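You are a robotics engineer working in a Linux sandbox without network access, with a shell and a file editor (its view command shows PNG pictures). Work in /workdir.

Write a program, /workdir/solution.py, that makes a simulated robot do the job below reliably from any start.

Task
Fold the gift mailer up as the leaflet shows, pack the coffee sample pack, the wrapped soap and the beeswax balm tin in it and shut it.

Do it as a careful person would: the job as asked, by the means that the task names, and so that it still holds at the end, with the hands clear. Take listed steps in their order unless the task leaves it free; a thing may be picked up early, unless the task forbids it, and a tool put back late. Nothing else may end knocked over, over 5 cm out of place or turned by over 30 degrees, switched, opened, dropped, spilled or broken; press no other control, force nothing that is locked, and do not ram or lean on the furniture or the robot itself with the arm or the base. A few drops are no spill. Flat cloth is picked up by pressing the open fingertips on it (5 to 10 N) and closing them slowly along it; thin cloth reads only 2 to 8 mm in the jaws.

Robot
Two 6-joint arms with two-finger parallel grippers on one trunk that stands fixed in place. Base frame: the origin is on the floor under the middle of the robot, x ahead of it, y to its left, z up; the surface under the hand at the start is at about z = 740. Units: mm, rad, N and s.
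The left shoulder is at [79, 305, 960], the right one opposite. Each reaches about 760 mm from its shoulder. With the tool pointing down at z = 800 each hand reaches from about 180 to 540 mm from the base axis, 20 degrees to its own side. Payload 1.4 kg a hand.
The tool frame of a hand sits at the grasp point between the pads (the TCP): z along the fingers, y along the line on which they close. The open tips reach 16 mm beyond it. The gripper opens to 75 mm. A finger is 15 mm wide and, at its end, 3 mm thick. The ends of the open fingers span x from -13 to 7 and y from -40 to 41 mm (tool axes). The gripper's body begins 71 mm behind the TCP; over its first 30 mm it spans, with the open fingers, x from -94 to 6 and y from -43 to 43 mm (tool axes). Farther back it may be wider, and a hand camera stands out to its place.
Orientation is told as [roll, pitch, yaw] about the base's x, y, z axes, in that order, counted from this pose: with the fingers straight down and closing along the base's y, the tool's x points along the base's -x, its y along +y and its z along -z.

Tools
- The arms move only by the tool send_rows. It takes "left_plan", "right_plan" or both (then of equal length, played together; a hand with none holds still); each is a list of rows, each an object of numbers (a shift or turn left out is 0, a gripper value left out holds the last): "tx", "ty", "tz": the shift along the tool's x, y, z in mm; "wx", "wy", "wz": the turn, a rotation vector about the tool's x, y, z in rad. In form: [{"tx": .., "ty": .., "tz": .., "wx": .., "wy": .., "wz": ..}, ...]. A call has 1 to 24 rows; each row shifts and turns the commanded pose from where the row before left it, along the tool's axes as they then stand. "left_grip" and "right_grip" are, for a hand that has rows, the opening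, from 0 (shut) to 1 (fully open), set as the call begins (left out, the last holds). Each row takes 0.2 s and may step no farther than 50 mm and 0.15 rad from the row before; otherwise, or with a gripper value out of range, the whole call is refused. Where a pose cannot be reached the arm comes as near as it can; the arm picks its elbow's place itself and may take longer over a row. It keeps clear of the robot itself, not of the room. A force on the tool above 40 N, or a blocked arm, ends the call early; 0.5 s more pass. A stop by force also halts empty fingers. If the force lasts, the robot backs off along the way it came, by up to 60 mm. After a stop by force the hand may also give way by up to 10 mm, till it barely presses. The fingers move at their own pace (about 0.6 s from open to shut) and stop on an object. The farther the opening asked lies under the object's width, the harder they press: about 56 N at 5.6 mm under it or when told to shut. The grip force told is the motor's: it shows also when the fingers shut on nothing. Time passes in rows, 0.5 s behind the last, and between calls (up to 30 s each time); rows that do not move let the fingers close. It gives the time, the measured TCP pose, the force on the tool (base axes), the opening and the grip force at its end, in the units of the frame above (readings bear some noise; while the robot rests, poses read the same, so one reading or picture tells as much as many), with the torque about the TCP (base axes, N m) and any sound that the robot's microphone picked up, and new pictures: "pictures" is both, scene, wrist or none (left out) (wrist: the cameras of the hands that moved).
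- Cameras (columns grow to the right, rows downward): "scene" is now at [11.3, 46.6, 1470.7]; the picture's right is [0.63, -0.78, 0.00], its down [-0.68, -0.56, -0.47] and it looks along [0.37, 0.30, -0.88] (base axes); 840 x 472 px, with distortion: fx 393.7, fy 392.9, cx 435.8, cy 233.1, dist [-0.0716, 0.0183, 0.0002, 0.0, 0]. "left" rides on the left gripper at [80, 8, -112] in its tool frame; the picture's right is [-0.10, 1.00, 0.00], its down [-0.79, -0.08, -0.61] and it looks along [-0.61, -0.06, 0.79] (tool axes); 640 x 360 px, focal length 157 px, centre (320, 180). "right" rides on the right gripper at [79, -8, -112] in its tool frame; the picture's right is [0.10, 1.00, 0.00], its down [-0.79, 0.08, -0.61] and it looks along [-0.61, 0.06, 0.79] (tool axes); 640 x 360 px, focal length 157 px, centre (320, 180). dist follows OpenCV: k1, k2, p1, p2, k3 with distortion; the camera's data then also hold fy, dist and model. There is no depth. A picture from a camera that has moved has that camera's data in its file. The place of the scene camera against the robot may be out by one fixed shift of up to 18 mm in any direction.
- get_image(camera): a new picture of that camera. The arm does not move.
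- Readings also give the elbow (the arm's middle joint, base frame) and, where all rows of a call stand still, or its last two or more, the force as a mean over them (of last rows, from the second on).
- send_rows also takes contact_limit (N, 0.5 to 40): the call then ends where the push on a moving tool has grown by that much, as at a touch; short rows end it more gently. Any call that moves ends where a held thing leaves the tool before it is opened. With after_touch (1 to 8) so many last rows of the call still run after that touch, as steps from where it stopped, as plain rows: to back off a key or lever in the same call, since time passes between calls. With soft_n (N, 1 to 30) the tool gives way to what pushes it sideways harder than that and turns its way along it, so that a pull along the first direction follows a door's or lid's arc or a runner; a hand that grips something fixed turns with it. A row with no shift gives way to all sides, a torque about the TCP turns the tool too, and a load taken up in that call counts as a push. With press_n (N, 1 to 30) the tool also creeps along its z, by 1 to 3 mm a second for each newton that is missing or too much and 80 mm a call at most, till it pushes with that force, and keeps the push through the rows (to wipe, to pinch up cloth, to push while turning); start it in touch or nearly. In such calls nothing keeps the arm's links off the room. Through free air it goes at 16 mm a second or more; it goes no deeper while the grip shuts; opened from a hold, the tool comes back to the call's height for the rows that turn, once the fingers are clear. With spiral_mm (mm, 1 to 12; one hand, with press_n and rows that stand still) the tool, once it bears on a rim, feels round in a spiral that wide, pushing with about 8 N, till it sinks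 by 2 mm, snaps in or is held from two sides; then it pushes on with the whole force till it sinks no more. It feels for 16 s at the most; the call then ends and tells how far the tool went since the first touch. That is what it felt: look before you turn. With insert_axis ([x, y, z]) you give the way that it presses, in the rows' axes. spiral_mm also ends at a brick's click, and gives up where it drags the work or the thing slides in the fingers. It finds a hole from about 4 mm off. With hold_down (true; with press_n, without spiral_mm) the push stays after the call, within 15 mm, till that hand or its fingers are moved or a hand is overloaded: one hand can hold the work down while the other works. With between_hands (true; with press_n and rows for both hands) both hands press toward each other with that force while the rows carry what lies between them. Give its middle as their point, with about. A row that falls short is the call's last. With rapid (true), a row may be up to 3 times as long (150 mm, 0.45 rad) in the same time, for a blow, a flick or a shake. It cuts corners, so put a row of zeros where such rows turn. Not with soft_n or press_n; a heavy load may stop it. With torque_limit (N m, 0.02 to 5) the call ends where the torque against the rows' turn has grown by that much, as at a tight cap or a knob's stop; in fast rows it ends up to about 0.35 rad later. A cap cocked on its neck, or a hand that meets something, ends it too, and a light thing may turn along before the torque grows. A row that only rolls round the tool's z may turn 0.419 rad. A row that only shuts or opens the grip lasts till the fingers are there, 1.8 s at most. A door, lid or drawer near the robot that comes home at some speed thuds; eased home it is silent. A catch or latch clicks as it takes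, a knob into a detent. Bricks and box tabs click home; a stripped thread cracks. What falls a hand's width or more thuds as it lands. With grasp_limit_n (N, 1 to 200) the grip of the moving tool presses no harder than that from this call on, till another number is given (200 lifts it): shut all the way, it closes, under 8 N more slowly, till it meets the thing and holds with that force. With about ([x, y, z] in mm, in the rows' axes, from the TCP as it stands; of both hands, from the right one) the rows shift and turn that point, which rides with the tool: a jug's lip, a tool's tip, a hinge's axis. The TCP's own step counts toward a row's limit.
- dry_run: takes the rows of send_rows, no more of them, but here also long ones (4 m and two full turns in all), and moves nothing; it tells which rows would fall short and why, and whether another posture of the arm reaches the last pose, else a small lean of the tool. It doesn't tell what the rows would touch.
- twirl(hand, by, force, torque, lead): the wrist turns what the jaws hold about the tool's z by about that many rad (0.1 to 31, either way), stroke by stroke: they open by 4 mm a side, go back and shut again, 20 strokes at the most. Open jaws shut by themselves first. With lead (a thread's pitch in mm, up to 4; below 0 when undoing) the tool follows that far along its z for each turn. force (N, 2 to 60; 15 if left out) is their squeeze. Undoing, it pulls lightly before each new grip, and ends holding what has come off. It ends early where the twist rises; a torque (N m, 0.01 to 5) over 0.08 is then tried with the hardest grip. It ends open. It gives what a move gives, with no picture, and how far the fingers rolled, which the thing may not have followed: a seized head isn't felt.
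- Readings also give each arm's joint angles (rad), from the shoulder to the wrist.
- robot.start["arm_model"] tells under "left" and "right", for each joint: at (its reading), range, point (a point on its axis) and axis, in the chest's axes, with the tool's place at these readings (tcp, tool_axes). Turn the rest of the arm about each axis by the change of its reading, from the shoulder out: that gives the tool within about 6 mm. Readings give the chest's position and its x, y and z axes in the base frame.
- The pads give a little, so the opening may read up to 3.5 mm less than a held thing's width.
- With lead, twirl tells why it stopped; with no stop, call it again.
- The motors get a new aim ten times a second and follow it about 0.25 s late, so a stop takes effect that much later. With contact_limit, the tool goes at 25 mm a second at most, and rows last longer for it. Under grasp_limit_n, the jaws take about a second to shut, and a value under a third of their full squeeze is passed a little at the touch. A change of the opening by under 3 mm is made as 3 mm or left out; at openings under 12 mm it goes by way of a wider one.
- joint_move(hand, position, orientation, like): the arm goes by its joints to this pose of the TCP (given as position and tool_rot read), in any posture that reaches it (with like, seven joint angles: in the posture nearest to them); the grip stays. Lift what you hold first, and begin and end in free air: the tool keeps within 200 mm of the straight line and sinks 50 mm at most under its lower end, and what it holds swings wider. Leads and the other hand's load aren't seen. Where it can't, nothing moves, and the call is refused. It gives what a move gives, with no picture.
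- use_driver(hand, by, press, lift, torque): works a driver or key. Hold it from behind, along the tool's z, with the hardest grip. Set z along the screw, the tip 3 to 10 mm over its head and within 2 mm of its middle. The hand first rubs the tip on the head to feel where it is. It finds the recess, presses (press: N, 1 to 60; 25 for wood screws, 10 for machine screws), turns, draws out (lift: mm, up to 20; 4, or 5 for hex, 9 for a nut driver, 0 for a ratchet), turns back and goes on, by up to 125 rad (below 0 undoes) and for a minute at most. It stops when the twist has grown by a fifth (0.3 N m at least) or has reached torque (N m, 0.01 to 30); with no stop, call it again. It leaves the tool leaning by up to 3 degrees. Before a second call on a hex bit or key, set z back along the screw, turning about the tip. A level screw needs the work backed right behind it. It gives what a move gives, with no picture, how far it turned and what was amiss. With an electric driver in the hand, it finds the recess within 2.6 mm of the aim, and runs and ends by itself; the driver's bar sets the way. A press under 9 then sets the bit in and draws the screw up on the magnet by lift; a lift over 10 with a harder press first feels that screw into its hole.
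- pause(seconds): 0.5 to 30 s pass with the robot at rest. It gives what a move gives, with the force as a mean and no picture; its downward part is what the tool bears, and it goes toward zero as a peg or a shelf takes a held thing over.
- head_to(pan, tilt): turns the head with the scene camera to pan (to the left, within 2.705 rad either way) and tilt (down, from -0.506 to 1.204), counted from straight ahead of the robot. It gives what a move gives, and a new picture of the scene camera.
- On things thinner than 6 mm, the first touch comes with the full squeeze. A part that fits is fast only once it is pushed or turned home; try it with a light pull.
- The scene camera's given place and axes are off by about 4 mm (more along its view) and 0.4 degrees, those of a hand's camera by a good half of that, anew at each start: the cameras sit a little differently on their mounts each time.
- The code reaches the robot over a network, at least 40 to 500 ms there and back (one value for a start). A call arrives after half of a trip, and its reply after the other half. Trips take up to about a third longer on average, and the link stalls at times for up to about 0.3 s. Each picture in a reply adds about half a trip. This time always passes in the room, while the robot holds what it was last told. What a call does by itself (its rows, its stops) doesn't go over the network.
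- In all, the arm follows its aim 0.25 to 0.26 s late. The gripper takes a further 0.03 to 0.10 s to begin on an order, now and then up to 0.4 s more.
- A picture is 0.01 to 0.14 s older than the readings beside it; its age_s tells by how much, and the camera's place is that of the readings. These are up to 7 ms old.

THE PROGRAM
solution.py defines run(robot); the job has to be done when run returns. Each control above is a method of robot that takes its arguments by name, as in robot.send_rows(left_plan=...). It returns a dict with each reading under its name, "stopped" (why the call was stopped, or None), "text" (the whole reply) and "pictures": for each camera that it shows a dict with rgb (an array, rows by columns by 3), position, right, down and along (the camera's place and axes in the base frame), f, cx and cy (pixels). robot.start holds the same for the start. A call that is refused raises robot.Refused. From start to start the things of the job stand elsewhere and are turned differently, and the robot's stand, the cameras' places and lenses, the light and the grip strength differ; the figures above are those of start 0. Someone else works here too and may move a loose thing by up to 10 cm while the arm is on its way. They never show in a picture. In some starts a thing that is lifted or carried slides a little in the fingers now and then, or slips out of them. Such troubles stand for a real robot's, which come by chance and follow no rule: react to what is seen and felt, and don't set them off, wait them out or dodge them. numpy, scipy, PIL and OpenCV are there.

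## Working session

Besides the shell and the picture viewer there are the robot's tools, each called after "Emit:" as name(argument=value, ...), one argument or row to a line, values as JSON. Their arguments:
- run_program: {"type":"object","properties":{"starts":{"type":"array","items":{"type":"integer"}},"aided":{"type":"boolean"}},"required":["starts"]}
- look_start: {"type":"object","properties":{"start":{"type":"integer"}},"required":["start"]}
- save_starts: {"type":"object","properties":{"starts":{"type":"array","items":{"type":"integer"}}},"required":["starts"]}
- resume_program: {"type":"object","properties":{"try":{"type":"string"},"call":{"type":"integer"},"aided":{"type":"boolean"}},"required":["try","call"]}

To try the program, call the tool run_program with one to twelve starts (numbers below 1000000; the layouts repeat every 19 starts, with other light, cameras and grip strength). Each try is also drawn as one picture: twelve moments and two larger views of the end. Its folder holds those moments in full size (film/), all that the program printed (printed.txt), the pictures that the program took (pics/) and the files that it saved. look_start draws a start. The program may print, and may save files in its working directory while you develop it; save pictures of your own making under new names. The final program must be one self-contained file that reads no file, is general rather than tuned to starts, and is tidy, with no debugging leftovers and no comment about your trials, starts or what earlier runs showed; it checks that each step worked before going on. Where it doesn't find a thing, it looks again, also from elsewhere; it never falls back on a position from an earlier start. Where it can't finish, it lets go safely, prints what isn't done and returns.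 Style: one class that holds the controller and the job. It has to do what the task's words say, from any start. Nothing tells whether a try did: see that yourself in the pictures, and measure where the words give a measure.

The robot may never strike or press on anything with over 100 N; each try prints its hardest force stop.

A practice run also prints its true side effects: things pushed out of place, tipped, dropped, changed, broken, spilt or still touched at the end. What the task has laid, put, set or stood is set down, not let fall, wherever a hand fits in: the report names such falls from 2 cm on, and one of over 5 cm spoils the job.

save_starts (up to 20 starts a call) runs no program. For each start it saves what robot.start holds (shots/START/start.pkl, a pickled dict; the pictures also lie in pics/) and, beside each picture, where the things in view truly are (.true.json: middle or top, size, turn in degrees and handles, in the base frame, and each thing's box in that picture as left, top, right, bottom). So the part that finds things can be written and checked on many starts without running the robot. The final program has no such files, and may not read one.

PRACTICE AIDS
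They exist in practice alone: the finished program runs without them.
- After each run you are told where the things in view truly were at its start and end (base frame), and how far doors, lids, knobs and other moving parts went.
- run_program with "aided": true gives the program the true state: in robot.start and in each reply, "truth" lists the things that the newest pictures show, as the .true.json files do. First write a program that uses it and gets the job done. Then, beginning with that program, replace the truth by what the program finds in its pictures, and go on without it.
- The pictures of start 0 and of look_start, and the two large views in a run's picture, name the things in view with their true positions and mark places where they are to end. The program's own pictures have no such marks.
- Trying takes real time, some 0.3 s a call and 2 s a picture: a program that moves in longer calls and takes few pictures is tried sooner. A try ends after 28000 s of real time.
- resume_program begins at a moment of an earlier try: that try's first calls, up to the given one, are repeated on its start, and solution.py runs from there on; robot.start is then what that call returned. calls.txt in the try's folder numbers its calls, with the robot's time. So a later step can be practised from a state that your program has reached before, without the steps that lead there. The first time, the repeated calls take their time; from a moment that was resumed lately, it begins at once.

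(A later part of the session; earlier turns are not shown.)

```bash
cd /workdir; cat src/a_head.py src/b_kin.py
```

```text
"""Folds the gift mailer, packs the three goods and shuts the lid. Units: mm, N, s and, unless told, degrees."""
import collections
import functools
import itertools

import cv2
import numpy as np
from scipy.spatial.transform import Rotation

HANDS = ('left', 'right')
JOINTS = [0, 1, 3, 4, 5, 6]                          # the readings' third joint is a dummy
STIFFNESS = np.array([80., 80, 80, 10, 10, 10])      # N m per rad
PLATFORM = (155, 880)                                # x and z of the front edge of the robot's own platform
TABLE = 740.
CARD = 2.7
TIP = 16.
MAP = (550, 100, 4.)                                 # middle of the map of the table, and size of its cells
X, Y, UP = np.eye(3)
AXES = [np.array(v) / np.linalg.norm(v) for v in itertools.product((-1, 0, 1), repeat=3) if any(v)]

# The blank, in its own frame: x to the right, y towards the lid, z up from the table.
# name: (parent, point on the crease, crease axis, outline)
EAR = [(85.3, 100), (105, 98.5), (130.3, 83.2), (130.3, 55.8), (126, 51.8), (85.3, 51.8)]
WING = [(77.5, 105), (88, 107), (97, 112.5), (106, 122.5), (114, 133.5), (122, 146), (122, 174.8), (77.5, 190.7)]
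PANELS = {
    'base': (None, (0, 0), (1, 0), [(-88.2, -49), (88.2, -49), (88.2, 49), (-88.2, 49)]),
    'front wall': ('base', (0, -49), (-1, 0), [(85.3, -49), (85.3, -101.7), (10.3, -101.7), (7.2, -94.5), (0, -91.5),
                                               (-7.2, -94.5), (-10.3, -101.7), (-85.3, -101.7), (-85.3, -49)]),
    'back wall': ('base', (0, 49), (1, 0), [(85.3, 49), (85.3, 101.9), (-85.3, 101.9), (-85.3, 49)]),
    'lid': ('back wall', (0, 101.9), (1, 0), [(78, 101.9), (78, 196.8), (-78, 196.8), (-78, 101.9)]),
    'tuck flap': ('lid', (0, 196.8), (1, 0), [(73, 196.8), (73, 227), (70, 235), (63, 241), (54, 243.7), (-54, 243.7),
                                              (-63, 241), (-70, 235), (-73, 227), (-73, 196.8)]),
    **{f'{side} {name}': (parent.format(side), (s * x, 0), (0, -s), [(s * u, v) for u, v in outline])
       for side, s in (('left', -1), ('right', 1)) for name, parent, x, outline in (
           ('front ear', 'front wall', 85, [(u, -v) for u, v in EAR]),
           ('back ear', 'back wall', 85, EAR),
           ('lid wing', 'lid', 77.5, WING),
           ('outer wall', 'base', 88.2, [(88.2, -49.8), (141.4, -49.8), (141.4, 49.8), (88.2, 49.8)]),
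           ('wall top', '{} outer wall', 141.4, [(141.4, -45.8), (148.1, -45.5), (148.1, 45.5), (141.4, 45.8)]),
           ('inner wall', '{} wall top', 148.1, [(148.1, -45.5), (200, -43.2), (200, 43.2), (148.1, 45.5)]))}}
CREASES = list(PANELS)[1:]
SET = 78                                             # an ear or a wing that rests farther in than this is folded
LOCKED = {'outer wall': 90, 'wall top': 83, 'inner wall': 97, 'front ear': 90, 'back ear': 90}

# Colours are told as tones: brightness, red over blue and green over blue, on a log scale.
KRAFT = np.array([0, .65, .55])
THICK = 17.                                          # height of each of the goods
BOARD = (260, 110, 8)
# name: (length and width, weights and bias that take its tones to 1 and others to 0, place in the mailer)
GOODS = {'coffee sample pack': ((70, 45), (-.35, 2.5, -2.9, -.35), (-44, 6)),
         'wrapped soap': ((54, 36), (0, -2.5, 5, -2.4), (49, 8)),
         'beeswax balm tin': ((40, 40), (1.2, -3, -3, 3.9), (4, -2))}

# Poses (x, y, yaw) of the mailer at which the arms reach all that a stage needs: the best one, the least and the most;
# and places round the mailer, as x + iy, where the fingers come down to the table in that stage.
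STATIONS = {'walls': ((375, 180, 7), (345, 150, 1), (395, 270, 11), (30 - 125j,)),
            'sides': ((405, 205, -84), (380, 175, -92), (425, 265, -80), (-225, 225)),
            'packing': ((408, 105, -81), (395, 70, -86), (425, 170, -74), (-30 - 60j, 30 - 60j))}

# What is estimated from the pictures, with the spread that it has at first.
UNKNOWNS = {
    'box': [10, 10, 4],                              # x, y and yaw of the mailer's base
    'table': [2],                                    # how far the table's top lies above TABLE
    'left': [1.8] * 6, 'right': [1.8] * 6,           # true joint angles less their readings
    'scene camera': [9, 9, 9, .4, .4, .4],           # shift and turn of each camera, in its own axes
    'left camera': [1.3, 1.3, 2, .2, .2, .2], 'right camera': [1.3, 1.3, 2, .2, .2, .2],
    **{name: [.3] for name in CREASES}}
ENDS = np.cumsum([len(spreads) for spreads in UNKNOWNS.values()])
SLOT = {name: slice(end - len(UNKNOWNS[name]), end) for name, end in zip(UNKNOWNS, ENDS)}

# Spheres (link, x, y, z, radius) round the arm in its neutral posture, from the TCP.
NEUTRAL = np.array([0, 0, np.pi / 2, np.pi / 2, np.pi / 2, 0])
SPHERES = np.array([
    [5, -91, 0, 123, 8], [5, -42, -1, 122, 4], [5, 44, 0, 156, 34], [5, 12, 47, 2, 6], [5, 21, 47, 27, 3],
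    [5, -1, 59, 59, 7], [5, 59, 67, 59, 3], [5, 88, 57, 57, 9], [5, -1, 30, 94, 2], [5, 93, 15, 96, 5],
    [5, 10, -36, -18, 7], [5, -9, -33, 9, 5], [5, 9, -65, 61, 4], [5, 37, -47, 50, 5], [5, 86, -59, 60, 9],
    [5, 6, -40, 88, 2], [5, 89, -23, 74, 8], [4, 85, -1, 164, 30], [3, 115, -1, 161, 32], [3, 113, -1, 183, 33],
    [3, 53, -1, 224, 48], [2, 57, 23, 247, 26], [2, 41, -1, 236, 45], [2, -14, -6, 225, 28], [2, -64, 4, 234, 29],
    [2, -153, -3, 240, 26]], float)
# Corners, in tool axes, of the +y finger when it is shut and of the gripper's body.
FINGER = np.array([(x, y, z) for z, back, thick in ((16, -5, 3), (-34, -49, 18), (-50, -94, 24), (-71, -94, 28))
                   for x in (7, back) for y in (0, thick)], float)
BODY = np.array([(x, y, z) for x in (7, -94) for y in (-50, 50) for z in (-71, -150)], float)
BRACKET = np.array([(x, y, z) for x in (7, 105) for y in (-28, 28) for z in (-85, -140)], float)


def vec(*v):
    return np.array(v, float)


def unit(v):
    return v / np.maximum(np.linalg.norm(v, axis=-1, keepdims=True), 1e-9)


def capped(v, most):
    return v * min(1, most / max(np.linalg.norm(v), 1e-9))


def sin(degrees):
    return np.sin(np.radians(degrees))


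def cos(degrees):
    return np.cos(np.radians(degrees))


def rotation(axis, angle):
    """Rotation matrix about a unit axis, by an angle in rad."""
    k = np.array([[0, -axis[2], axis[1]], [axis[2], 0, -axis[0]], [-axis[1], axis[0], 0]])
    return np.eye(3) + np.sin(angle) * k + (1 - np.cos(angle)) * k @ k


def turned(axis, degrees):
    return rotation(axis, np.radians(degrees))


def rotvec(matrix):
    return Rotation.from_matrix(matrix).as_rotvec()


def attitude(camera, lean_x=0., lean_y=0.):
    """Axes of a tool that points down, its camera towards that bearing, its top leaning so along x and y."""
    lean = Rotation.from_rotvec(np.radians([-lean_y, lean_x, 0])).as_matrix()
    return lean @ turned(UP, camera) @ np.diag([1., -1, -1])


def facing(side, outward, forward):
    """Axes of a tool whose camera is at the mailer's front and whose top leans so to that side and to the front."""
    return attitude(270, side * outward, -forward)


def hands(side):
    """The hand that works on that side of the mailer (1: right, -1: left), and the other one."""
    return HANDS[::-side]


def arc(x, end, angle, radius):
    """A point of the front (end -1) or back wall (end 1), so far from its crease, when it is raised to this angle."""
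    return vec(x, end * (49 + radius * cos(angle)), CARD / 2 + radius * sin(angle))


def panel_frames(angles):
    """Rotation and shift that take each panel from the flat blank to where these crease angles put it."""
    frames = {'base': (np.eye(3), np.zeros(3))}
    for name in CREASES:
        parent, point, axis, _ = PANELS[name]
        turn, shift = frames[parent]
        pivot = vec(*point, CARD / 2)
        fold = turned(vec(*axis, 0), angles.get(name, 0.))
        frames[name] = turn @ fold, shift + turn @ (pivot - fold @ pivot)
    return frames


def project(camera, points):
    """Pixels and depths of points in the base frame."""
    local = (points - camera['place']) @ camera['axes'].T
    flat = local[..., :2] / np.maximum(local[..., 2:], 1)
    square = np.minimum((flat ** 2).sum(-1, keepdims=True), 3)
    k1, k2 = camera['dist'][:2]
    return flat * (1 + k1 * square + k2 * square ** 2) * camera['focal'] + camera['centre'], local[..., 2]


def onto(camera, points, height):
    """Where the camera's rays through the points meet the level plane at that height."""
    rays = points - camera['place']
    return camera['place'] + rays * (height - camera['place'][2]) / np.minimum(rays[..., 2:], -1)


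def peak(scores):
    """The highest of a square array's values, and its place counted from the middle."""
    index = np.unravel_index(scores.argmax(), scores.shape)
    return scores[index], np.array(index) - len(scores) // 2


def rectangle(length, width):
    """Its corners, as complex numbers."""
    return np.array([complex(x * length, y * width) / 2 for x in (-1, 1) for y in (-1, 1)])


def paint(image, points, value):
    """Fills the hull of points whose real part is the row and whose imaginary part is the column."""
    cv2.fillConvexPoly(image, cv2.convexHull(np.int32(np.c_[points.imag, points.real] * 16)), value, shift=4)


def sampled(image, pixels):
    """The image's values at a two-dimensional array of pixels."""
    return cv2.remap(image, pixels.astype(np.float32), None, cv2.INTER_LINEAR, borderMode=cv2.BORDER_REPLICATE)


PARKED = {'left': (vec(230, 540, 1010), attitude(225, -12, -12)),
          'right': (vec(230, -520, 1010), attitude(135, -12, 12))}
PANS = (.25, .6, -.1)                                # of the head, in rad
WATCHING = {'left': (vec(370, 440, 995), attitude(180, -8)), 'right': (vec(370, -70, 995), attitude(180, -8))}


class Setback(Exception):
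    """Something went wrong; the step may be tried again."""


class MailerJob:
    """Drives the arms and does the job. Poses are those of a fingertip, in the frame of the mailer's base."""

    verbose = False

    def __init__(self, robot):
        self.robot = robot
        self.reading = robot.start
        self.chain = {hand: self.read_chain(robot.start['arm_model'][hand]) for hand in HANDS}
        for hand in HANDS:
            self.chain[hand]['neutral'] = self.forward(hand, NEUTRAL)
        self.mount = {hand: self.read_mount(hand) for hand in HANDS}
        self.aim = {hand: self.joints(hand) for hand in HANDS}  # commanded joint angles
        self.state = np.zeros(ENDS[-1])
        self.covariance = np.diag(np.concatenate(list(UNKNOWNS.values())) ** 2)
        self.random = np.random.default_rng(0)
        self.trace_blank()
        self.cast = {}                                          # what each camera adds to the tones
        self.goods = {}                                         # middle of each one's top, and bearing of its length
        self.board = self.free = self.overview = None
        self.clicks = 0
        self.locked = set()                                     # side walls that have clicked
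        self.packed = set()
        self.tries = collections.Counter()

    # ---- What is known

    def __getitem__(self, name):
        values = self.state[SLOT[name]]
        return values[0] if len(values) == 1 else values.copy()

    def expect(self, name, value, spread):
        """Forgets what was known of an unknown and takes it to lie near this value."""
        self.state[SLOT[name]] = value
        self.covariance[SLOT[name]] = self.covariance[:, SLOT[name]] = 0
        self.doubt(name, spread)

    def doubt(self, name, spread):
        index = np.arange(len(self.state))[SLOT[name]]
        self.covariance[index, index] += np.square(spread)

    def frames(self):
        return panel_frames({name: self[name] for name in CREASES})

    def on_panel(self, panel, x, y, gap, angles):
        """A point so far off the outside of a panel when the creases are at these angles, and the way into it."""
        turn, shift = panel_frames(angles)[panel]
        return turn @ vec(x, y, -gap) + shift, turn[:, 2]

    def heading(self):
        return turned(UP, self['box'][2])

    def to_world(self, point):
        return vec(*self['box'][:2], TABLE + self['table']) + np.asarray(point, float) @ self.heading().T

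    def to_box(self, point):
        return (np.asarray(point, float) - self.to_world((0, 0, 0))) @ self.heading()

    # ---- Kinematics

    def read_chain(self, model):
        chest = vec(0, 0, self.reading['chest position'][2])
        axes = np.array(model['axis'], float)[JOINTS]
        u, _, v = np.linalg.svd(np.array(model['tool_axes']).T)
        return dict(at=np.array(model['at'])[JOINTS], limits=np.array(model['range'])[JOINTS],
                    points=np.array(model['point'])[JOINTS] + chest, tcp=np.array(model['tcp']) + chest,
                    axes=unit(axes), tool=u @ v)

    def read_mount(self, hand):
        """Place and axes of a hand's camera in its tool frame."""
        tcp, tool = self.forward(hand, self.joints(hand))[:2]
        picture = self.reading['pictures'][hand]
        return (picture['position'] - tcp) @ tool, np.array([picture[k] for k in ('right', 'down', 'along')]) @ tool

    def forward(self, hand, q):
        """TCP, tool axes, and a point on and the direction of every joint axis."""
        chain = self.chain[hand]
        turn, shift, points, axes = np.eye(3), np.zeros(3), [], []
        for point, axis, change in zip(chain['points'], chain['axes'], q - chain['at']):
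            points.append(turn @ point + shift)
            axes.append(turn @ axis)
            step = rotation(axis, change)
            turn, shift = turn @ step, shift + turn @ (point - step @ point)
        return turn @ chain['tcp'] + shift, turn @ chain['tool'], np.array(points), np.array(axes)

    def inverse(self, hand, tcp, tool):
        """Joint angles for a pose, elbow up, and how many degrees are left to the nearest limit (below 0: too far)."""
        origin, _, points, axes = self.chain[hand]['neutral']
        middle = vec(points[5, 0], points[0, 1], points[4, 2])          # where the last two axes meet
        wrist = tcp - tool @ ((origin - middle) * (-1, 1, -1)) - points[0]
        bearing = np.arctan2(wrist[1], wrist[0])
        back = rotation(UP, -bearing)
        wrist, tool = back @ wrist + points[0], back @ tool
        pitch, swing = np.arctan2(-tool[0, 2], -tool[2, 2]), np.arcsin(np.clip(tool[1, 2], -1, 1))
        spin = rotation(X, -swing) @ rotation(Y, -pitch) @ tool
        upper, fore, span, last = (complex(v[2], v[0]) for v in (
            points[2] - points[1], points[3] - points[2], wrist - points[1], middle - points[3]))
        span -= last * np.exp(1j * pitch)
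        cosine = (abs(span) ** 2 - abs(upper) ** 2 - abs(fore) ** 2) / (2 * abs(upper) * abs(fore))
        elbow = np.arccos(np.clip(cosine, -1, 1)) - np.angle(fore / upper)
        shoulder = np.angle(span / (upper + fore * np.exp(1j * elbow)))
        q = NEUTRAL + vec(bearing * axes[0, 2], shoulder, elbow, pitch - shoulder - elbow, swing * axes[4, 0],
                          np.arctan2(-spin[0, 1], spin[1, 1]) * axes[5, 2])
        limits = self.chain[hand]['limits']
        return q, min(np.degrees(np.minimum(q - limits[:, 0], limits[:, 1] - q).min()), 200 * (.98 - cosine))

    def joints(self, hand):
        """The joint angles as they read, from the finer reading of the tool's pose."""
        tool = Rotation.from_euler('xyz', self.reading[hand + '_tool_rot']).as_matrix() @ np.diag([-1., 1, -1])
        return self.inverse(hand, np.array(self.reading[hand + '_position']), tool)[0]

    def posture(self, hand):
        """The joint angles as they truly are."""
        return self.joints(hand) + np.radians(self[hand])

    def spheres(self, hand, q):
        origin, _, points, axes = self.chain[hand]['neutral']
        turn, shift, centres = np.eye(3), np.zeros(3), np.zeros((len(SPHERES), 3))
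        for link, (point, axis, change) in enumerate(zip(points, axes, q - NEUTRAL)):
            step = rotation(axis, change)
            turn, shift = turn @ step, shift + turn @ (point - step @ point)
            mine = SPHERES[:, 0] == link
            centres[mine] = (origin + SPHERES[mine, 1:4]) @ turn.T + shift
        return centres

    def arm_gap(self, left, right):
        distance = np.linalg.norm(self.spheres('left', left)[:, None] - self.spheres('right', right), axis=2)
        return (distance - SPHERES[:, 4] - SPHERES[:, 4][:, None]).min()

    def platform_gap(self, hand, q):
        centres = self.spheres(hand, q)
        return (np.linalg.norm(np.maximum(centres[:, [0, 2]] - PLATFORM, 0), axis=1) - SPHERES[:, 4]).min()
```

```bash
cd /workdir; cat src/c_sight.py src/d_find.py
```

```text
    # ---- Seeing the mailer

    def trace_blank(self):
        """Maps the panels of the flat blank and sets points along their outlines."""
        self.panel_map = np.full((1024, 1024), -1, np.int8)
        for index, (*_, outline) in enumerate(PANELS.values()):
            cv2.fillPoly(self.panel_map, [np.int32(np.round(np.array(outline) * 2 + 512))], index)
        names, rim = list(PANELS), []
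        for index, (name, (parent, _, _, outline)) in enumerate(PANELS.items()):
            corners = np.array(outline, float)
            for a, b in zip(corners, np.roll(corners, -1, 0)):
                normal = unit((b - a)[::-1] * (1, -1))
                normal *= -np.sign(cv2.pointPolygonTest(np.float32(corners), tuple((a + b) / 2 + normal), True))
                count = int(np.linalg.norm(b - a) / 5 + .3)
                for point in a + np.outer(np.arange(count) + .5, b - a) / max(count, 1):
                    beyond = self.panel_at(point + 1.2 * normal)
                    joined = beyond >= 0 and (names[beyond] == parent or PANELS[names[beyond]][0] == name)
                    rim.append((*point, *normal, index, beyond if joined else -1))
        self.rim = np.array(rim)
        self.carried = np.eye(len(names), dtype=bool)           # [panel, crease]: does the crease move the panel?
        for index, name in enumerate(names[1:], 1):
            self.carried[index] |= self.carried[names.index(PANELS[name][0])]

    def panel_at(self, points):
        cells = np.clip(np.round(points * 2 + 512), 0, 1023).astype(int)
        return self.panel_map[cells[..., 1], cells[..., 0]]

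    def shoot(self, name):
        """Takes a picture and prepares it for fitting."""
        return self.develop(name, self.robot.get_image(camera=name)['pictures'][name])

    def develop(self, name, picture):
        shot = dict(name=name, rgb=picture['rgb'], place=np.array(picture['position'], float),
                    axes=np.array([picture[k] for k in ('right', 'down', 'along')], float),
                    focal=vec(picture['f'], picture.get('fy', picture['f'])), centre=vec(picture['cx'], picture['cy']),
                    dist=picture.get('dist', (0, 0)))
        if name in HANDS:
            place, axes = self.mount[name]
            tool = shot['axes'].T @ axes
            shot['q'] = self.inverse(name, shot['place'] - tool @ place, tool)[0]
        logs = np.log(cv2.GaussianBlur(picture['rgb'].astype(np.float32), (0, 0), .7) + 10)
        shot['tones'] = logs @ np.float32([[.4, 1.3, 0], [.5, 0, 2], [.1, -1.3, -2]]) - self.cast.get(name, 0)
        shot['slopes'] = [cv2.Sobel(shot['tones'], -1, *order, scale=1 / 8) for order in ((1, 0), (0, 1))]
        shot['hidden'] = self.arm_mask(self.corrected(shot))
        return shot

    def balance(self, shot):
        """Learns a camera's colour cast from the flat blank."""
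        camera = self.corrected(shot)
        pixels = project(camera, self.to_world([[(x, y, CARD) for x in range(-60, 61, 10) for y in range(-80, 200, 10)]]))[0]
        shown = cv2.remap(1 - camera['hidden'], np.float32(pixels), None, cv2.INTER_NEAREST) > 0
        if shot['name'] not in self.cast and shown.sum() > 60 and self['back wall'] < 30:
            self.cast[shot['name']] = np.float32(np.median(sampled(shot['tones'], pixels)[shown], 0) - KRAFT)
            shot['tones'] -= self.cast[shot['name']]

    def corrected(self, shot):
        """The picture with its camera where that is thought to be."""
        name, place, axes = shot['name'], shot['place'], shot['axes']
        if name in HANDS:
            tcp, tool = self.forward(name, shot['q'] + np.radians(self[name]))[:2]
            place, axes = tcp + tool @ self.mount[name][0], self.mount[name][1] @ tool.T
        shift, turn = self[name + ' camera'].reshape(2, 3)
        return dict(shot, place=place + shift @ axes, axes=Rotation.from_rotvec(np.radians(turn)).as_matrix().T @ axes)

    def arm_mask(self, camera):
        """Where the robot itself shows in a picture."""
        mask = np.zeros(camera['rgb'].shape[:2], np.uint8)
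        parts = [np.array([(x, y, PLATFORM[1]) for x in (0, PLATFORM[0] + 8) for y in (-380, 380)])]
        for hand in HANDS:
            q = self.posture(hand)
            tcp, tool = self.forward(hand, q)[:2]
            finger = FINGER + Y * self.reading[hand + '_opening'] / 2
            own = [finger[:8], finger[4:], finger[:8] * (1, -1, 1), finger[4:] * (1, -1, 1), BODY]
            parts += [tcp + part @ tool.T for part in own + [BRACKET] * (hand != camera['name'])]
            if hand != camera['name']:
                large = SPHERES[:, 4] > 20
                for pixel, depth, radius in zip(*project(camera, self.spheres(hand, q)[large]), SPHERES[large, 4]):
                    if depth > 60:
                        cv2.circle(mask, np.int32(pixel), int(1.3 * radius * camera['focal'][0] / depth), 1, -1)
        for part in parts[camera['name'] in HANDS:]:
            pixels, depth = project(camera, part)
            if (depth > 15).sum() > 2:
                cv2.fillConvexPoly(mask, cv2.convexHull(np.int32(pixels[depth > 15])), 1)
        return cv2.dilate(mask, np.ones((7, 7), np.uint8))

    def first_hit(self, eye, points, frames, spared):
        """How far behind each point the ray from the eye first meets a panel other than the spared one."""
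        rays = points - eye
        nearest = np.full(len(points), np.inf)
        for index, (turn, shift) in enumerate(frames.values()):
            origin, ray = (eye - shift) @ turn, rays @ turn
            for face in (0, CARD):
                reach = (face - origin[2]) / (ray[:, 2] + 1e-9)
                hit = (self.panel_at(origin[:2] + reach[:, None] * ray[:, :2]) == index) & (reach > 0)
                nearest = np.where(hit & (spared != index), np.minimum(nearest, reach), nearest)
        return (nearest - 1) * np.linalg.norm(rays, axis=1)

    def edges(self, camera):
        """The points of the card's edges that this camera should see."""
        frames = self.frames()
        eye = self.to_box(camera['place'])
        panel, joined = self.rim[:, 4:].T.astype(int)
        turns, shifts = (np.array(part) for part in zip(*frames.values()))
        middle = np.einsum('nij,nj->ni', turns[panel, :, :2], self.rim[:, :2]) + shifts[panel]
        outward = np.einsum('nij,nj->ni', turns[panel, :, :2], self.rim[:, 2:4])
        face = turns[panel, :, 2]
        middle += face * CARD / 2
        view = unit(eye - middle)
        side = np.sign((face * view).sum(1, keepdims=True))
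        other = turns[joined, :, 2]
        bend = (face * other).sum(1)
        corner = (joined >= 0) & ((other * view).sum(1) * side[:, 0] > .1) & (bend > -.5)   # both faces show
        near = middle + side * np.where(corner[:, None], (face + other) / np.maximum(1 + bend, .5)[:, None], face) * CARD / 2
        far = middle - side * face * CARD / 2
        cut = (joined < 0) & ((outward * view).sum(1) > .1)                                  # the cut edge shows
        kept = ~corner | ((bend < .85) & (panel < joined))
        points, face_points = np.r_[near[kept], far[cut]], np.r_[near[kept], near[cut]]
        outward, face, view, panel = (np.r_[a[kept], a[cut]] for a in (outward, face, view, panel))
        inner = np.r_[(corner | cut)[kept], np.zeros(cut.sum(), bool)]
        along = np.cross(face, outward)
        across = unit(np.cross(along, view))
        across *= np.sign((across * outward).sum(1, keepdims=True))
        behind = self.first_hit(eye, points + 3 * across, frames, panel)
        seen = (self.first_hit(eye, points, frames, panel) > -2) & (inner | (behind > 4))
        world, ahead, beside, on_face = (self.to_world(p) for p in (points, points + along, points + across, face_points - 4 * outward))
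        pixels, depth = project(camera, world)
        tangent = project(camera, ahead)[0] - pixels
        normal = unit(tangent[:, ::-1] * (1, -1))
        normal *= np.sign(((project(camera, beside)[0] - pixels) * normal).sum(1, keepdims=True))
        height, width = camera['hidden'].shape
        cells = np.clip(np.round(pixels), 0, (width - 1, height - 1)).astype(int)
        seen &= (depth > 30) & (pixels > 4).all(1) & (pixels < (width - 5, height - 5)).all(1)
        seen &= camera['hidden'][cells[:, 1], cells[:, 0]] == 0
        weight = np.clip(np.linalg.norm(tangent, axis=1) * 5 / 4, 0, 1) * np.where(inner | np.isfinite(behind), .6, 1)
        crowd = np.exp(-((pixels[:, None] - pixels[seen]) ** 2).sum(2) / 8) @ weight[seen]
        weight /= np.maximum(crowd / 1.4, 1)                    # edges that fall together count once
        inset = ((project(camera, on_face)[0] - pixels) * normal).sum(1)
        return dict(points=world[seen], along=(ahead - world)[seen], pixels=pixels[seen], normal=normal[seen], panel=panel[seen],
                    weight=weight[seen], inset=inset[seen], outer=(~inner & np.isinf(behind))[seen])

    def edge_slopes(self, camera, edges):
        """How many pixels each point moves across its edge for a unit change of each unknown."""
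        points, name = edges['points'], camera['name']
        pull = np.stack([((project(camera, points + step / 2)[0] - project(camera, points - step / 2)[0])
                          * edges['normal']).sum(1) for step in np.eye(3)], 1)
        twist = np.cross(points, pull)

        def about(axes, pivots):
            return np.radians(twist @ axes.T - pull @ np.cross(axes, pivots).T)

        slopes = np.zeros((len(points), len(self.state)))
        slopes[:, SLOT['box']] = np.c_[pull[:, :2], about(UP[None], self.to_world((0, 0, 0)))]
        slopes[:, SLOT['table']] = pull[:, 2:]
        slopes[:, SLOT[name + ' camera']] = -np.c_[pull @ camera['axes'].T, about(camera['axes'], camera['place'])]
        if name in HANDS:
            _, _, pivots, axes = self.forward(name, camera['q'] + np.radians(self[name]))
            slopes[:, SLOT[name]] = -about(axes, pivots)
        frames = self.frames()
        axes = np.array([frames[crease][0] @ vec(*PANELS[crease][2], 0) for crease in CREASES]) @ self.heading().T
        pivots = self.to_world([frames[c][0] @ vec(*PANELS[c][1], CARD / 2) + frames[c][1] for c in CREASES])
        slopes[:, -len(CREASES):] = about(axes, pivots) * self.carried[edges['panel'], 1:]
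        return slopes

    def cardness(self, tones):
        """Near 1 for the colours of kraft card, near 0 for others."""
        bright, warm, yellow = np.moveaxis(tones, -1, 0)
        palest = np.clip(.03 - .5 * bright, -.1, .12)           # strong light washes the colour out
        hue = (yellow + .13) / np.maximum(warm + .15, .1)
        return (np.clip((warm - palest) / .15, 0, 1) * np.clip((2.2 - warm) / .4, 0, 1)
                * np.clip((hue - .52) / .12, 0, 1) * np.clip((1.4 - hue) / .15, 0, 1))

    def evidence(self, camera, edges, offsets):
        """For each point and offset across its edge, how much the picture looks like the card's edge there (0 to 1)."""
        normal = edges['normal'][:, None]
        line = edges['pixels'][:, None] + offsets[:, None] * normal
        du, dv = (sampled(slope, line) for slope in camera['slopes'])
        across = np.linalg.norm(du * normal[..., :1] + dv * normal[..., 1:], axis=2)
        along = np.linalg.norm(du * normal[..., 1:] - dv * normal[..., :1], axis=2)
        strength = np.maximum(across - .7 * along - .008, 0)
        inside = sampled(camera['tones'], line + np.minimum(edges['inset'], -1.5)[:, None, None] * normal)
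        crest = across / (cv2.dilate(across, np.ones((1, 9), np.uint8)) + 1e-6)
        contrast = np.linalg.norm(inside - sampled(camera['tones'], line + 2.5 * normal), axis=2)
        apart = np.where(edges['outer'][:, None], np.clip(contrast / .2, .2, 1), 1)     # a crease is no outline
        return strength / (strength + .03) * crest ** 2 * self.cardness(inside) * apart

    def fit(self, shots):
        """Moves the estimate so that the card's edges lie on those in the pictures.
        Tells how much they speak for it, and the share of the edges that match."""
        prior = self.state.copy()
        spreads, basis = np.linalg.eigh(self.covariance)
        root = basis * np.sqrt(np.maximum(spreads, 0))
        change = np.zeros(len(prior))                           # in units of the spread
        for reach, blur in ((45, 3), (16, 1.5), (4, .7), (2.5, .5), (2, .5)):
            offsets = np.arange(-reach, reach + .1, .5)
            slopes, evidence, weight = [], [], []
            for camera in map(self.corrected, shots):
                edges = self.edges(camera)
                if len(edges['weight']) > 5:
                    slopes.append(self.edge_slopes(camera, edges) @ root)
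                    evidence.append(self.evidence(camera, edges, offsets))
                    weight.append(edges['weight'])
            if not slopes:
                return 0, 0
            slopes, evidence, weight = (np.concatenate(part) for part in (slopes, evidence, weight))
            if reach > 5:
                change = change + self.likeliest(slopes, evidence, weight, change, blur)
            else:
                change, information = self.nearest(slopes, evidence, weight, change, offsets, blur)
            self.state = prior + root @ change
        self.covariance = root @ np.linalg.inv(information) @ root.T
        matches = evidence.max(1)
        return weight @ (np.minimum(matches, .6) - .3) - change @ change / 8, np.average(matches > .3, weights=weight)

    def likeliest(self, slopes, evidence, weight, change, blur):
        """Searches widely, by drawing guesses and narrowing in on the best of them."""
        kernel = np.exp(-(np.arange(-12, 13) / 2 / blur) ** 2 / 2)
        padded = np.pad(evidence, ((0, 0), (13, 13)))
        table = np.max([k * padded[:, i:i + evidence.shape[1] + 2] for i, k in enumerate(kernel)], 0)
        _, sizes, basis = np.linalg.svd(slopes / np.sqrt(len(slopes)), full_matrices=False)
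        basis = basis[sizes > .3 * blur]
        if not len(basis):
            return 0
        moves, start = np.float32(2 * basis @ slopes.T), basis @ change
        rows = np.arange(len(table)) * table.shape[1]
        guesses = 1.3 * self.random.normal(size=(3000, len(basis))) - start
        guesses[0] = 0
        for _ in range(7):
            cells = np.clip(np.float32(guesses) @ moves + table.shape[1] / 2, 0, table.shape[1] - 1).astype(int)
            score = .5 * table.ravel()[cells + rows] @ weight - ((guesses + start) ** 2).sum(1) / 2
            best = guesses[np.argsort(-score)[:40]]
            picks = best[self.random.integers(40, size=(3, 700))]
            guesses = np.r_[best, picks[0] + .5 * (picks[1] - picks[2])]
        return best[0] @ basis

    def nearest(self, slopes, evidence, weight, change, offsets, blur):
        """Least squares on the edge that lies nearest to each point."""
        peak = (evidence * np.exp(-(offsets / offsets[-1]) ** 2)).argmax(1)
        window = evidence ** 2 * (np.abs(offsets - offsets[peak, None]) < 1.1)
        target = window @ offsets / (window.sum(1) + 1e-9)
        weight = weight * evidence[np.arange(len(peak)), peak] * .25
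        step = np.zeros(len(change))
        for _ in range(4):
            trust = weight / (1 + ((target - slopes @ step) / (2 * blur)) ** 2)
            information = slopes.T @ (slopes * trust[:, None]) + np.eye(len(change))
            step = np.linalg.solve(information, slopes.T @ (trust * target) - change)
        return change + step, information


    # ---- Finding things

    def chart(self, camera, centre, reach, step):
        """A picture's tones on a level square round the centre, rows along x, and where the picture shows them."""
        ticks = np.arange(-reach, reach + 1) * step
        pixels, depth = project(camera, centre + ticks[:, None, None] * X + ticks[:, None] * Y)
        shown = cv2.remap(1 - camera['hidden'], np.float32(pixels), None, cv2.INTER_NEAREST) * (depth > 30)
        return sampled(camera['tones'], pixels), shown

    def search_mailer(self, shot, yaws, radius):
        """Slides the mailer's outline over the scene picture at these yaws and fits it at the best places."""
        step, half = 3., 88
        state, covariance = self.state.copy(), self.covariance.copy()
        camera, centre = self.corrected(shot), self.to_world((0, 0, CARD))
        tones, shown = self.chart(camera, centre, half + int(radius / step), step)
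        slope = ((cv2.Sobel(tones, -1, 0, 1) + 1j * cv2.Sobel(tones, -1, 1, 0)) ** 2).sum(2) / 64
        size = np.sqrt(np.abs(slope))
        slope *= cv2.erode(shown, np.ones((3, 3))) / (size + 1e-6) / (size + .04)
        feature = cv2.GaussianBlur(np.float32(np.dstack([slope.real, slope.imag])), (0, 0), 1.3)
        guesses = []
        for yaw in yaws:
            self.state[SLOT['box']] = *centre[:2], yaw
            edges = self.edges(dict(camera, hidden=0 * camera['hidden']))
            low = edges['points'][:, 2] < TABLE + 70
            here, ahead = ((onto(camera, points[low], centre[2]) - centre)[:, :2]
                           for points in (edges['points'], edges['points'] + edges['along']))
            cells = np.clip(np.round(here / step).astype(int) + half, 0, 2 * half)
            normal = (unit(ahead - here) @ (1j, -1)) ** 2 * edges['weight'][low]
            template = np.zeros((2 * half + 1, 2 * half + 1, 2), np.float32)
            np.add.at(template, tuple(cells.T), np.c_[normal.real, normal.imag])
            score, place = peak(cv2.matchTemplate(feature, template, cv2.TM_CCORR))
            guesses.append((score, *(centre[:2] + step * place), yaw))
        guesses, fits = np.array(sorted(guesses, reverse=True))[:, 1:], []
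        while len(guesses) and len(fits) < 3:
            self.state, self.covariance = state.copy(), covariance.copy()
            self.expect('box', guesses[0], (6, 6, 3))
            fits.append((*self.fit([shot]), self.state, self.covariance))
            guesses = guesses[np.linalg.norm(guesses - guesses[0], axis=1) > 15]
        _, share, self.state, self.covariance = max(fits, key=lambda fit: fit[0])
        return share

    def look(self, *cameras, shift=1.5):
        """Brings the estimate up to date; shift is how far the mailer may have been moved since the last look."""
        shots = [self.shoot(name) for name in cameras]
        for name in HANDS:
            self.doubt(name, .15)
        if self.explain(shots, (shift, 20)) < .6:
            raise Setback('the mailer does not show where it should be')
        for shot in shots:
            self.balance(shot)
        return shots

    def explain(self, shots, shifts):
        """Fits the pictures, with ever more doubt about the mailer's place. Tells the share of edges that match."""
        state, covariance = self.state, self.covariance
        for shift in shifts:
            self.state, self.covariance = state.copy(), covariance.copy()
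            self.doubt('box', (shift, shift, shift / 2))
            share = self.fit(shots)[1]
            if share >= .6:
                return share
        self.state, self.covariance = state, covariance
        return share

    def reconsider(self, shots, creases):
        """Tries other angles for the creases, together and one by one, and keeps those that match the pictures best."""
        best = self.state.copy(), self.covariance.copy()
        record, share = np.add(self.fit(shots), (1, 0))
        fitted = self.state, self.covariance
        for group in [creases] * (len(creases) > 1) + [[crease] for crease in creases]:
            state, covariance = best
            for angle in (4, 22, 40, 58, 76, 94):
                self.state, self.covariance = state.copy(), covariance.copy()
                for crease in group:
                    self.expect(crease, angle, 8)
                prior = self.state.copy(), self.covariance.copy()
                result = self.fit(shots)
                if result[0] > record:
                    (record, share), best, fitted = result, prior, (self.state, self.covariance)
        self.state, self.covariance = fitted
        return share

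    def survey(self, creases=()):
        """Takes the hands aside and finds out where the mailer is and how these creases stand."""
        for crease in ('front wall', 'back wall', 'lid', 'tuck flap'):
            self.doubt(crease, 5 if self[crease] > 10 and len(self.locked) < 2 else 1)
        for hand in HANDS:
            self.doubt(hand, .15)
        state, covariance = self.state, self.covariance
        for poses, pan in (WATCHING, None), (PARKED, PANS[1]), (PARKED, PANS[2]), (WATCHING, PANS[0]):
            self.park(poses)
            if pan is not None:
                self.turn_head(pan)
            shots = [self.shoot(name) for name in ('scene',) + HANDS * bool(creases)]
            for span in (0, 40, 180):
                self.state, self.covariance = state.copy(), covariance.copy()
                self.doubt('box', (12, 12, 6))
                if span:
                    self.search_mailer(shots[0], self['box'][2] + np.arange(-span, span, 4), 200)
                if self.reconsider(shots, creases) > .72:
                    return
        self.state, self.covariance = state, covariance
        raise Setback('the mailer is not to be seen')

    def turn_head(self, pan):
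        self.note(self.robot.head_to(pan=pan, tilt=1.05))

    def spot(self, name, shot, centre, radius, step):
        """Looks for one of the goods round the centre of its top. Tells how well, where and how turned it shows."""
        size, weights, _ = GOODS[name]
        is_round = size[0] == size[1]
        camera, half = self.corrected(shot), int(72 / step)
        seen, shown = self.chart(camera, centre, half + int(radius / step), step)
        likeness = np.float32(np.clip(seen @ weights[:3] + weights[3], 0, 1) * shown)
        likeness = cv2.morphologyEx(likeness, cv2.MORPH_CLOSE, np.ones((int(5 / step) * 2 + 1,) * 2))
        foot = (onto(camera, centre - THICK * UP, centre[2]) - centre) @ (1, 1j, 0)
        outline = size[0] / 2 * np.exp(2j * np.pi * np.arange(32) / 32) if is_round else rectangle(*size)
        results = []
        for bearing in [0] if is_round else range(0, 180, 3):
            top = outline * np.exp(1j * np.radians(bearing))
            face, whole = np.zeros((2, 2 * half + 1, 2 * half + 1), np.float32)
            for mask, points in (face, top), (whole, np.r_[top, top + foot]):
                paint(mask, .96 * points / step + half * (1 + 1j), 1)
                mask[:] = cv2.GaussianBlur(mask, (0, 0), 1.5 / step)
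            around = cv2.GaussianBlur(whole, (0, 0), 9 / step) * (1 - whole) ** 2
            score, place = peak(cv2.matchTemplate(likeness, face / face.sum() - around / around.sum(), cv2.TM_CCORR))
            results.append((score, *place, bearing))
        score, x, y, bearing = max(results)
        return score, centre + step * vec(x, y, 0), bearing

    def map_table(self, shot):
        """Finds the goods, their board and the leaflet, and maps how far each place of the table is from these.
        Tells whether all the goods showed."""
        self.goods.clear()
        centre, radius = vec(430, -30, TABLE + BOARD[2] + THICK), 330
        for name in sorted(GOODS, key=lambda name: -GOODS[name][1][2]):
            score, place, bearing = self.spot(name, shot, centre, radius, 2.)
            if score < .6:
                return False
            if not self.goods:
                centre, radius = place, 190
            self.goods[name] = place, bearing
        row = np.array([place @ (1, 1j, 0) for place, _ in self.goods.values()])
        first, last = row[list(np.unravel_index(np.abs(row - row[:, None]).argmax(), (3, 3)))]
        self.board = (first + last) / 2, (last - first) / abs(last - first)
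        self.overview = {key: shot[key] for key in ('name', 'place', 'axes')}, self.gaze(shot)
        tones, shown = self.chart(self.corrected(shot), vec(*MAP[:2], TABLE), 150, MAP[2])
        grey = (tones[..., 1:] < .3).all(2) & (shown > 0)
        grey[:130] = False                                      # the robot's own arms are white, too
        white = np.uint8(grey & (tones[..., 0] > np.percentile(np.r_[tones[grey, 0], .4], 85) - .2))
        taken = np.zeros(white.shape, np.uint8)
        for outline in cv2.findContours(cv2.morphologyEx(white, cv2.MORPH_OPEN, np.ones((2, 2))), 0, 2)[0]:
            if cv2.contourArea(outline) > 1500:
                cv2.fillConvexPoly(taken, cv2.convexHull(outline), 1)
        paint(taken, self.cells(self.board[0] + self.board[1] * rectangle(BOARD[0] + 8, BOARD[1])), 1)
        inside, outside = (cv2.distanceTransform(part, cv2.DIST_L2, 5) for part in (taken, 1 - taken))
        self.free = MAP[2] * (outside - inside)
        return True

    def gaze(self, shot):
        """Where a picture's middle is thought to lie on the table."""
        camera = self.corrected(shot)
        return onto(camera, camera['place'] + 100 * camera['axes'][2], TABLE) @ (1, 1j, 0)

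    def cells(self, places):
        """Cells of the map, which shifts with what has been learnt about the scene camera since it was made."""
        shot, gaze = self.overview
        return (places + gaze - self.gaze(shot) - complex(*MAP[:2])) / MAP[2] + 150 * (1 + 1j)
```

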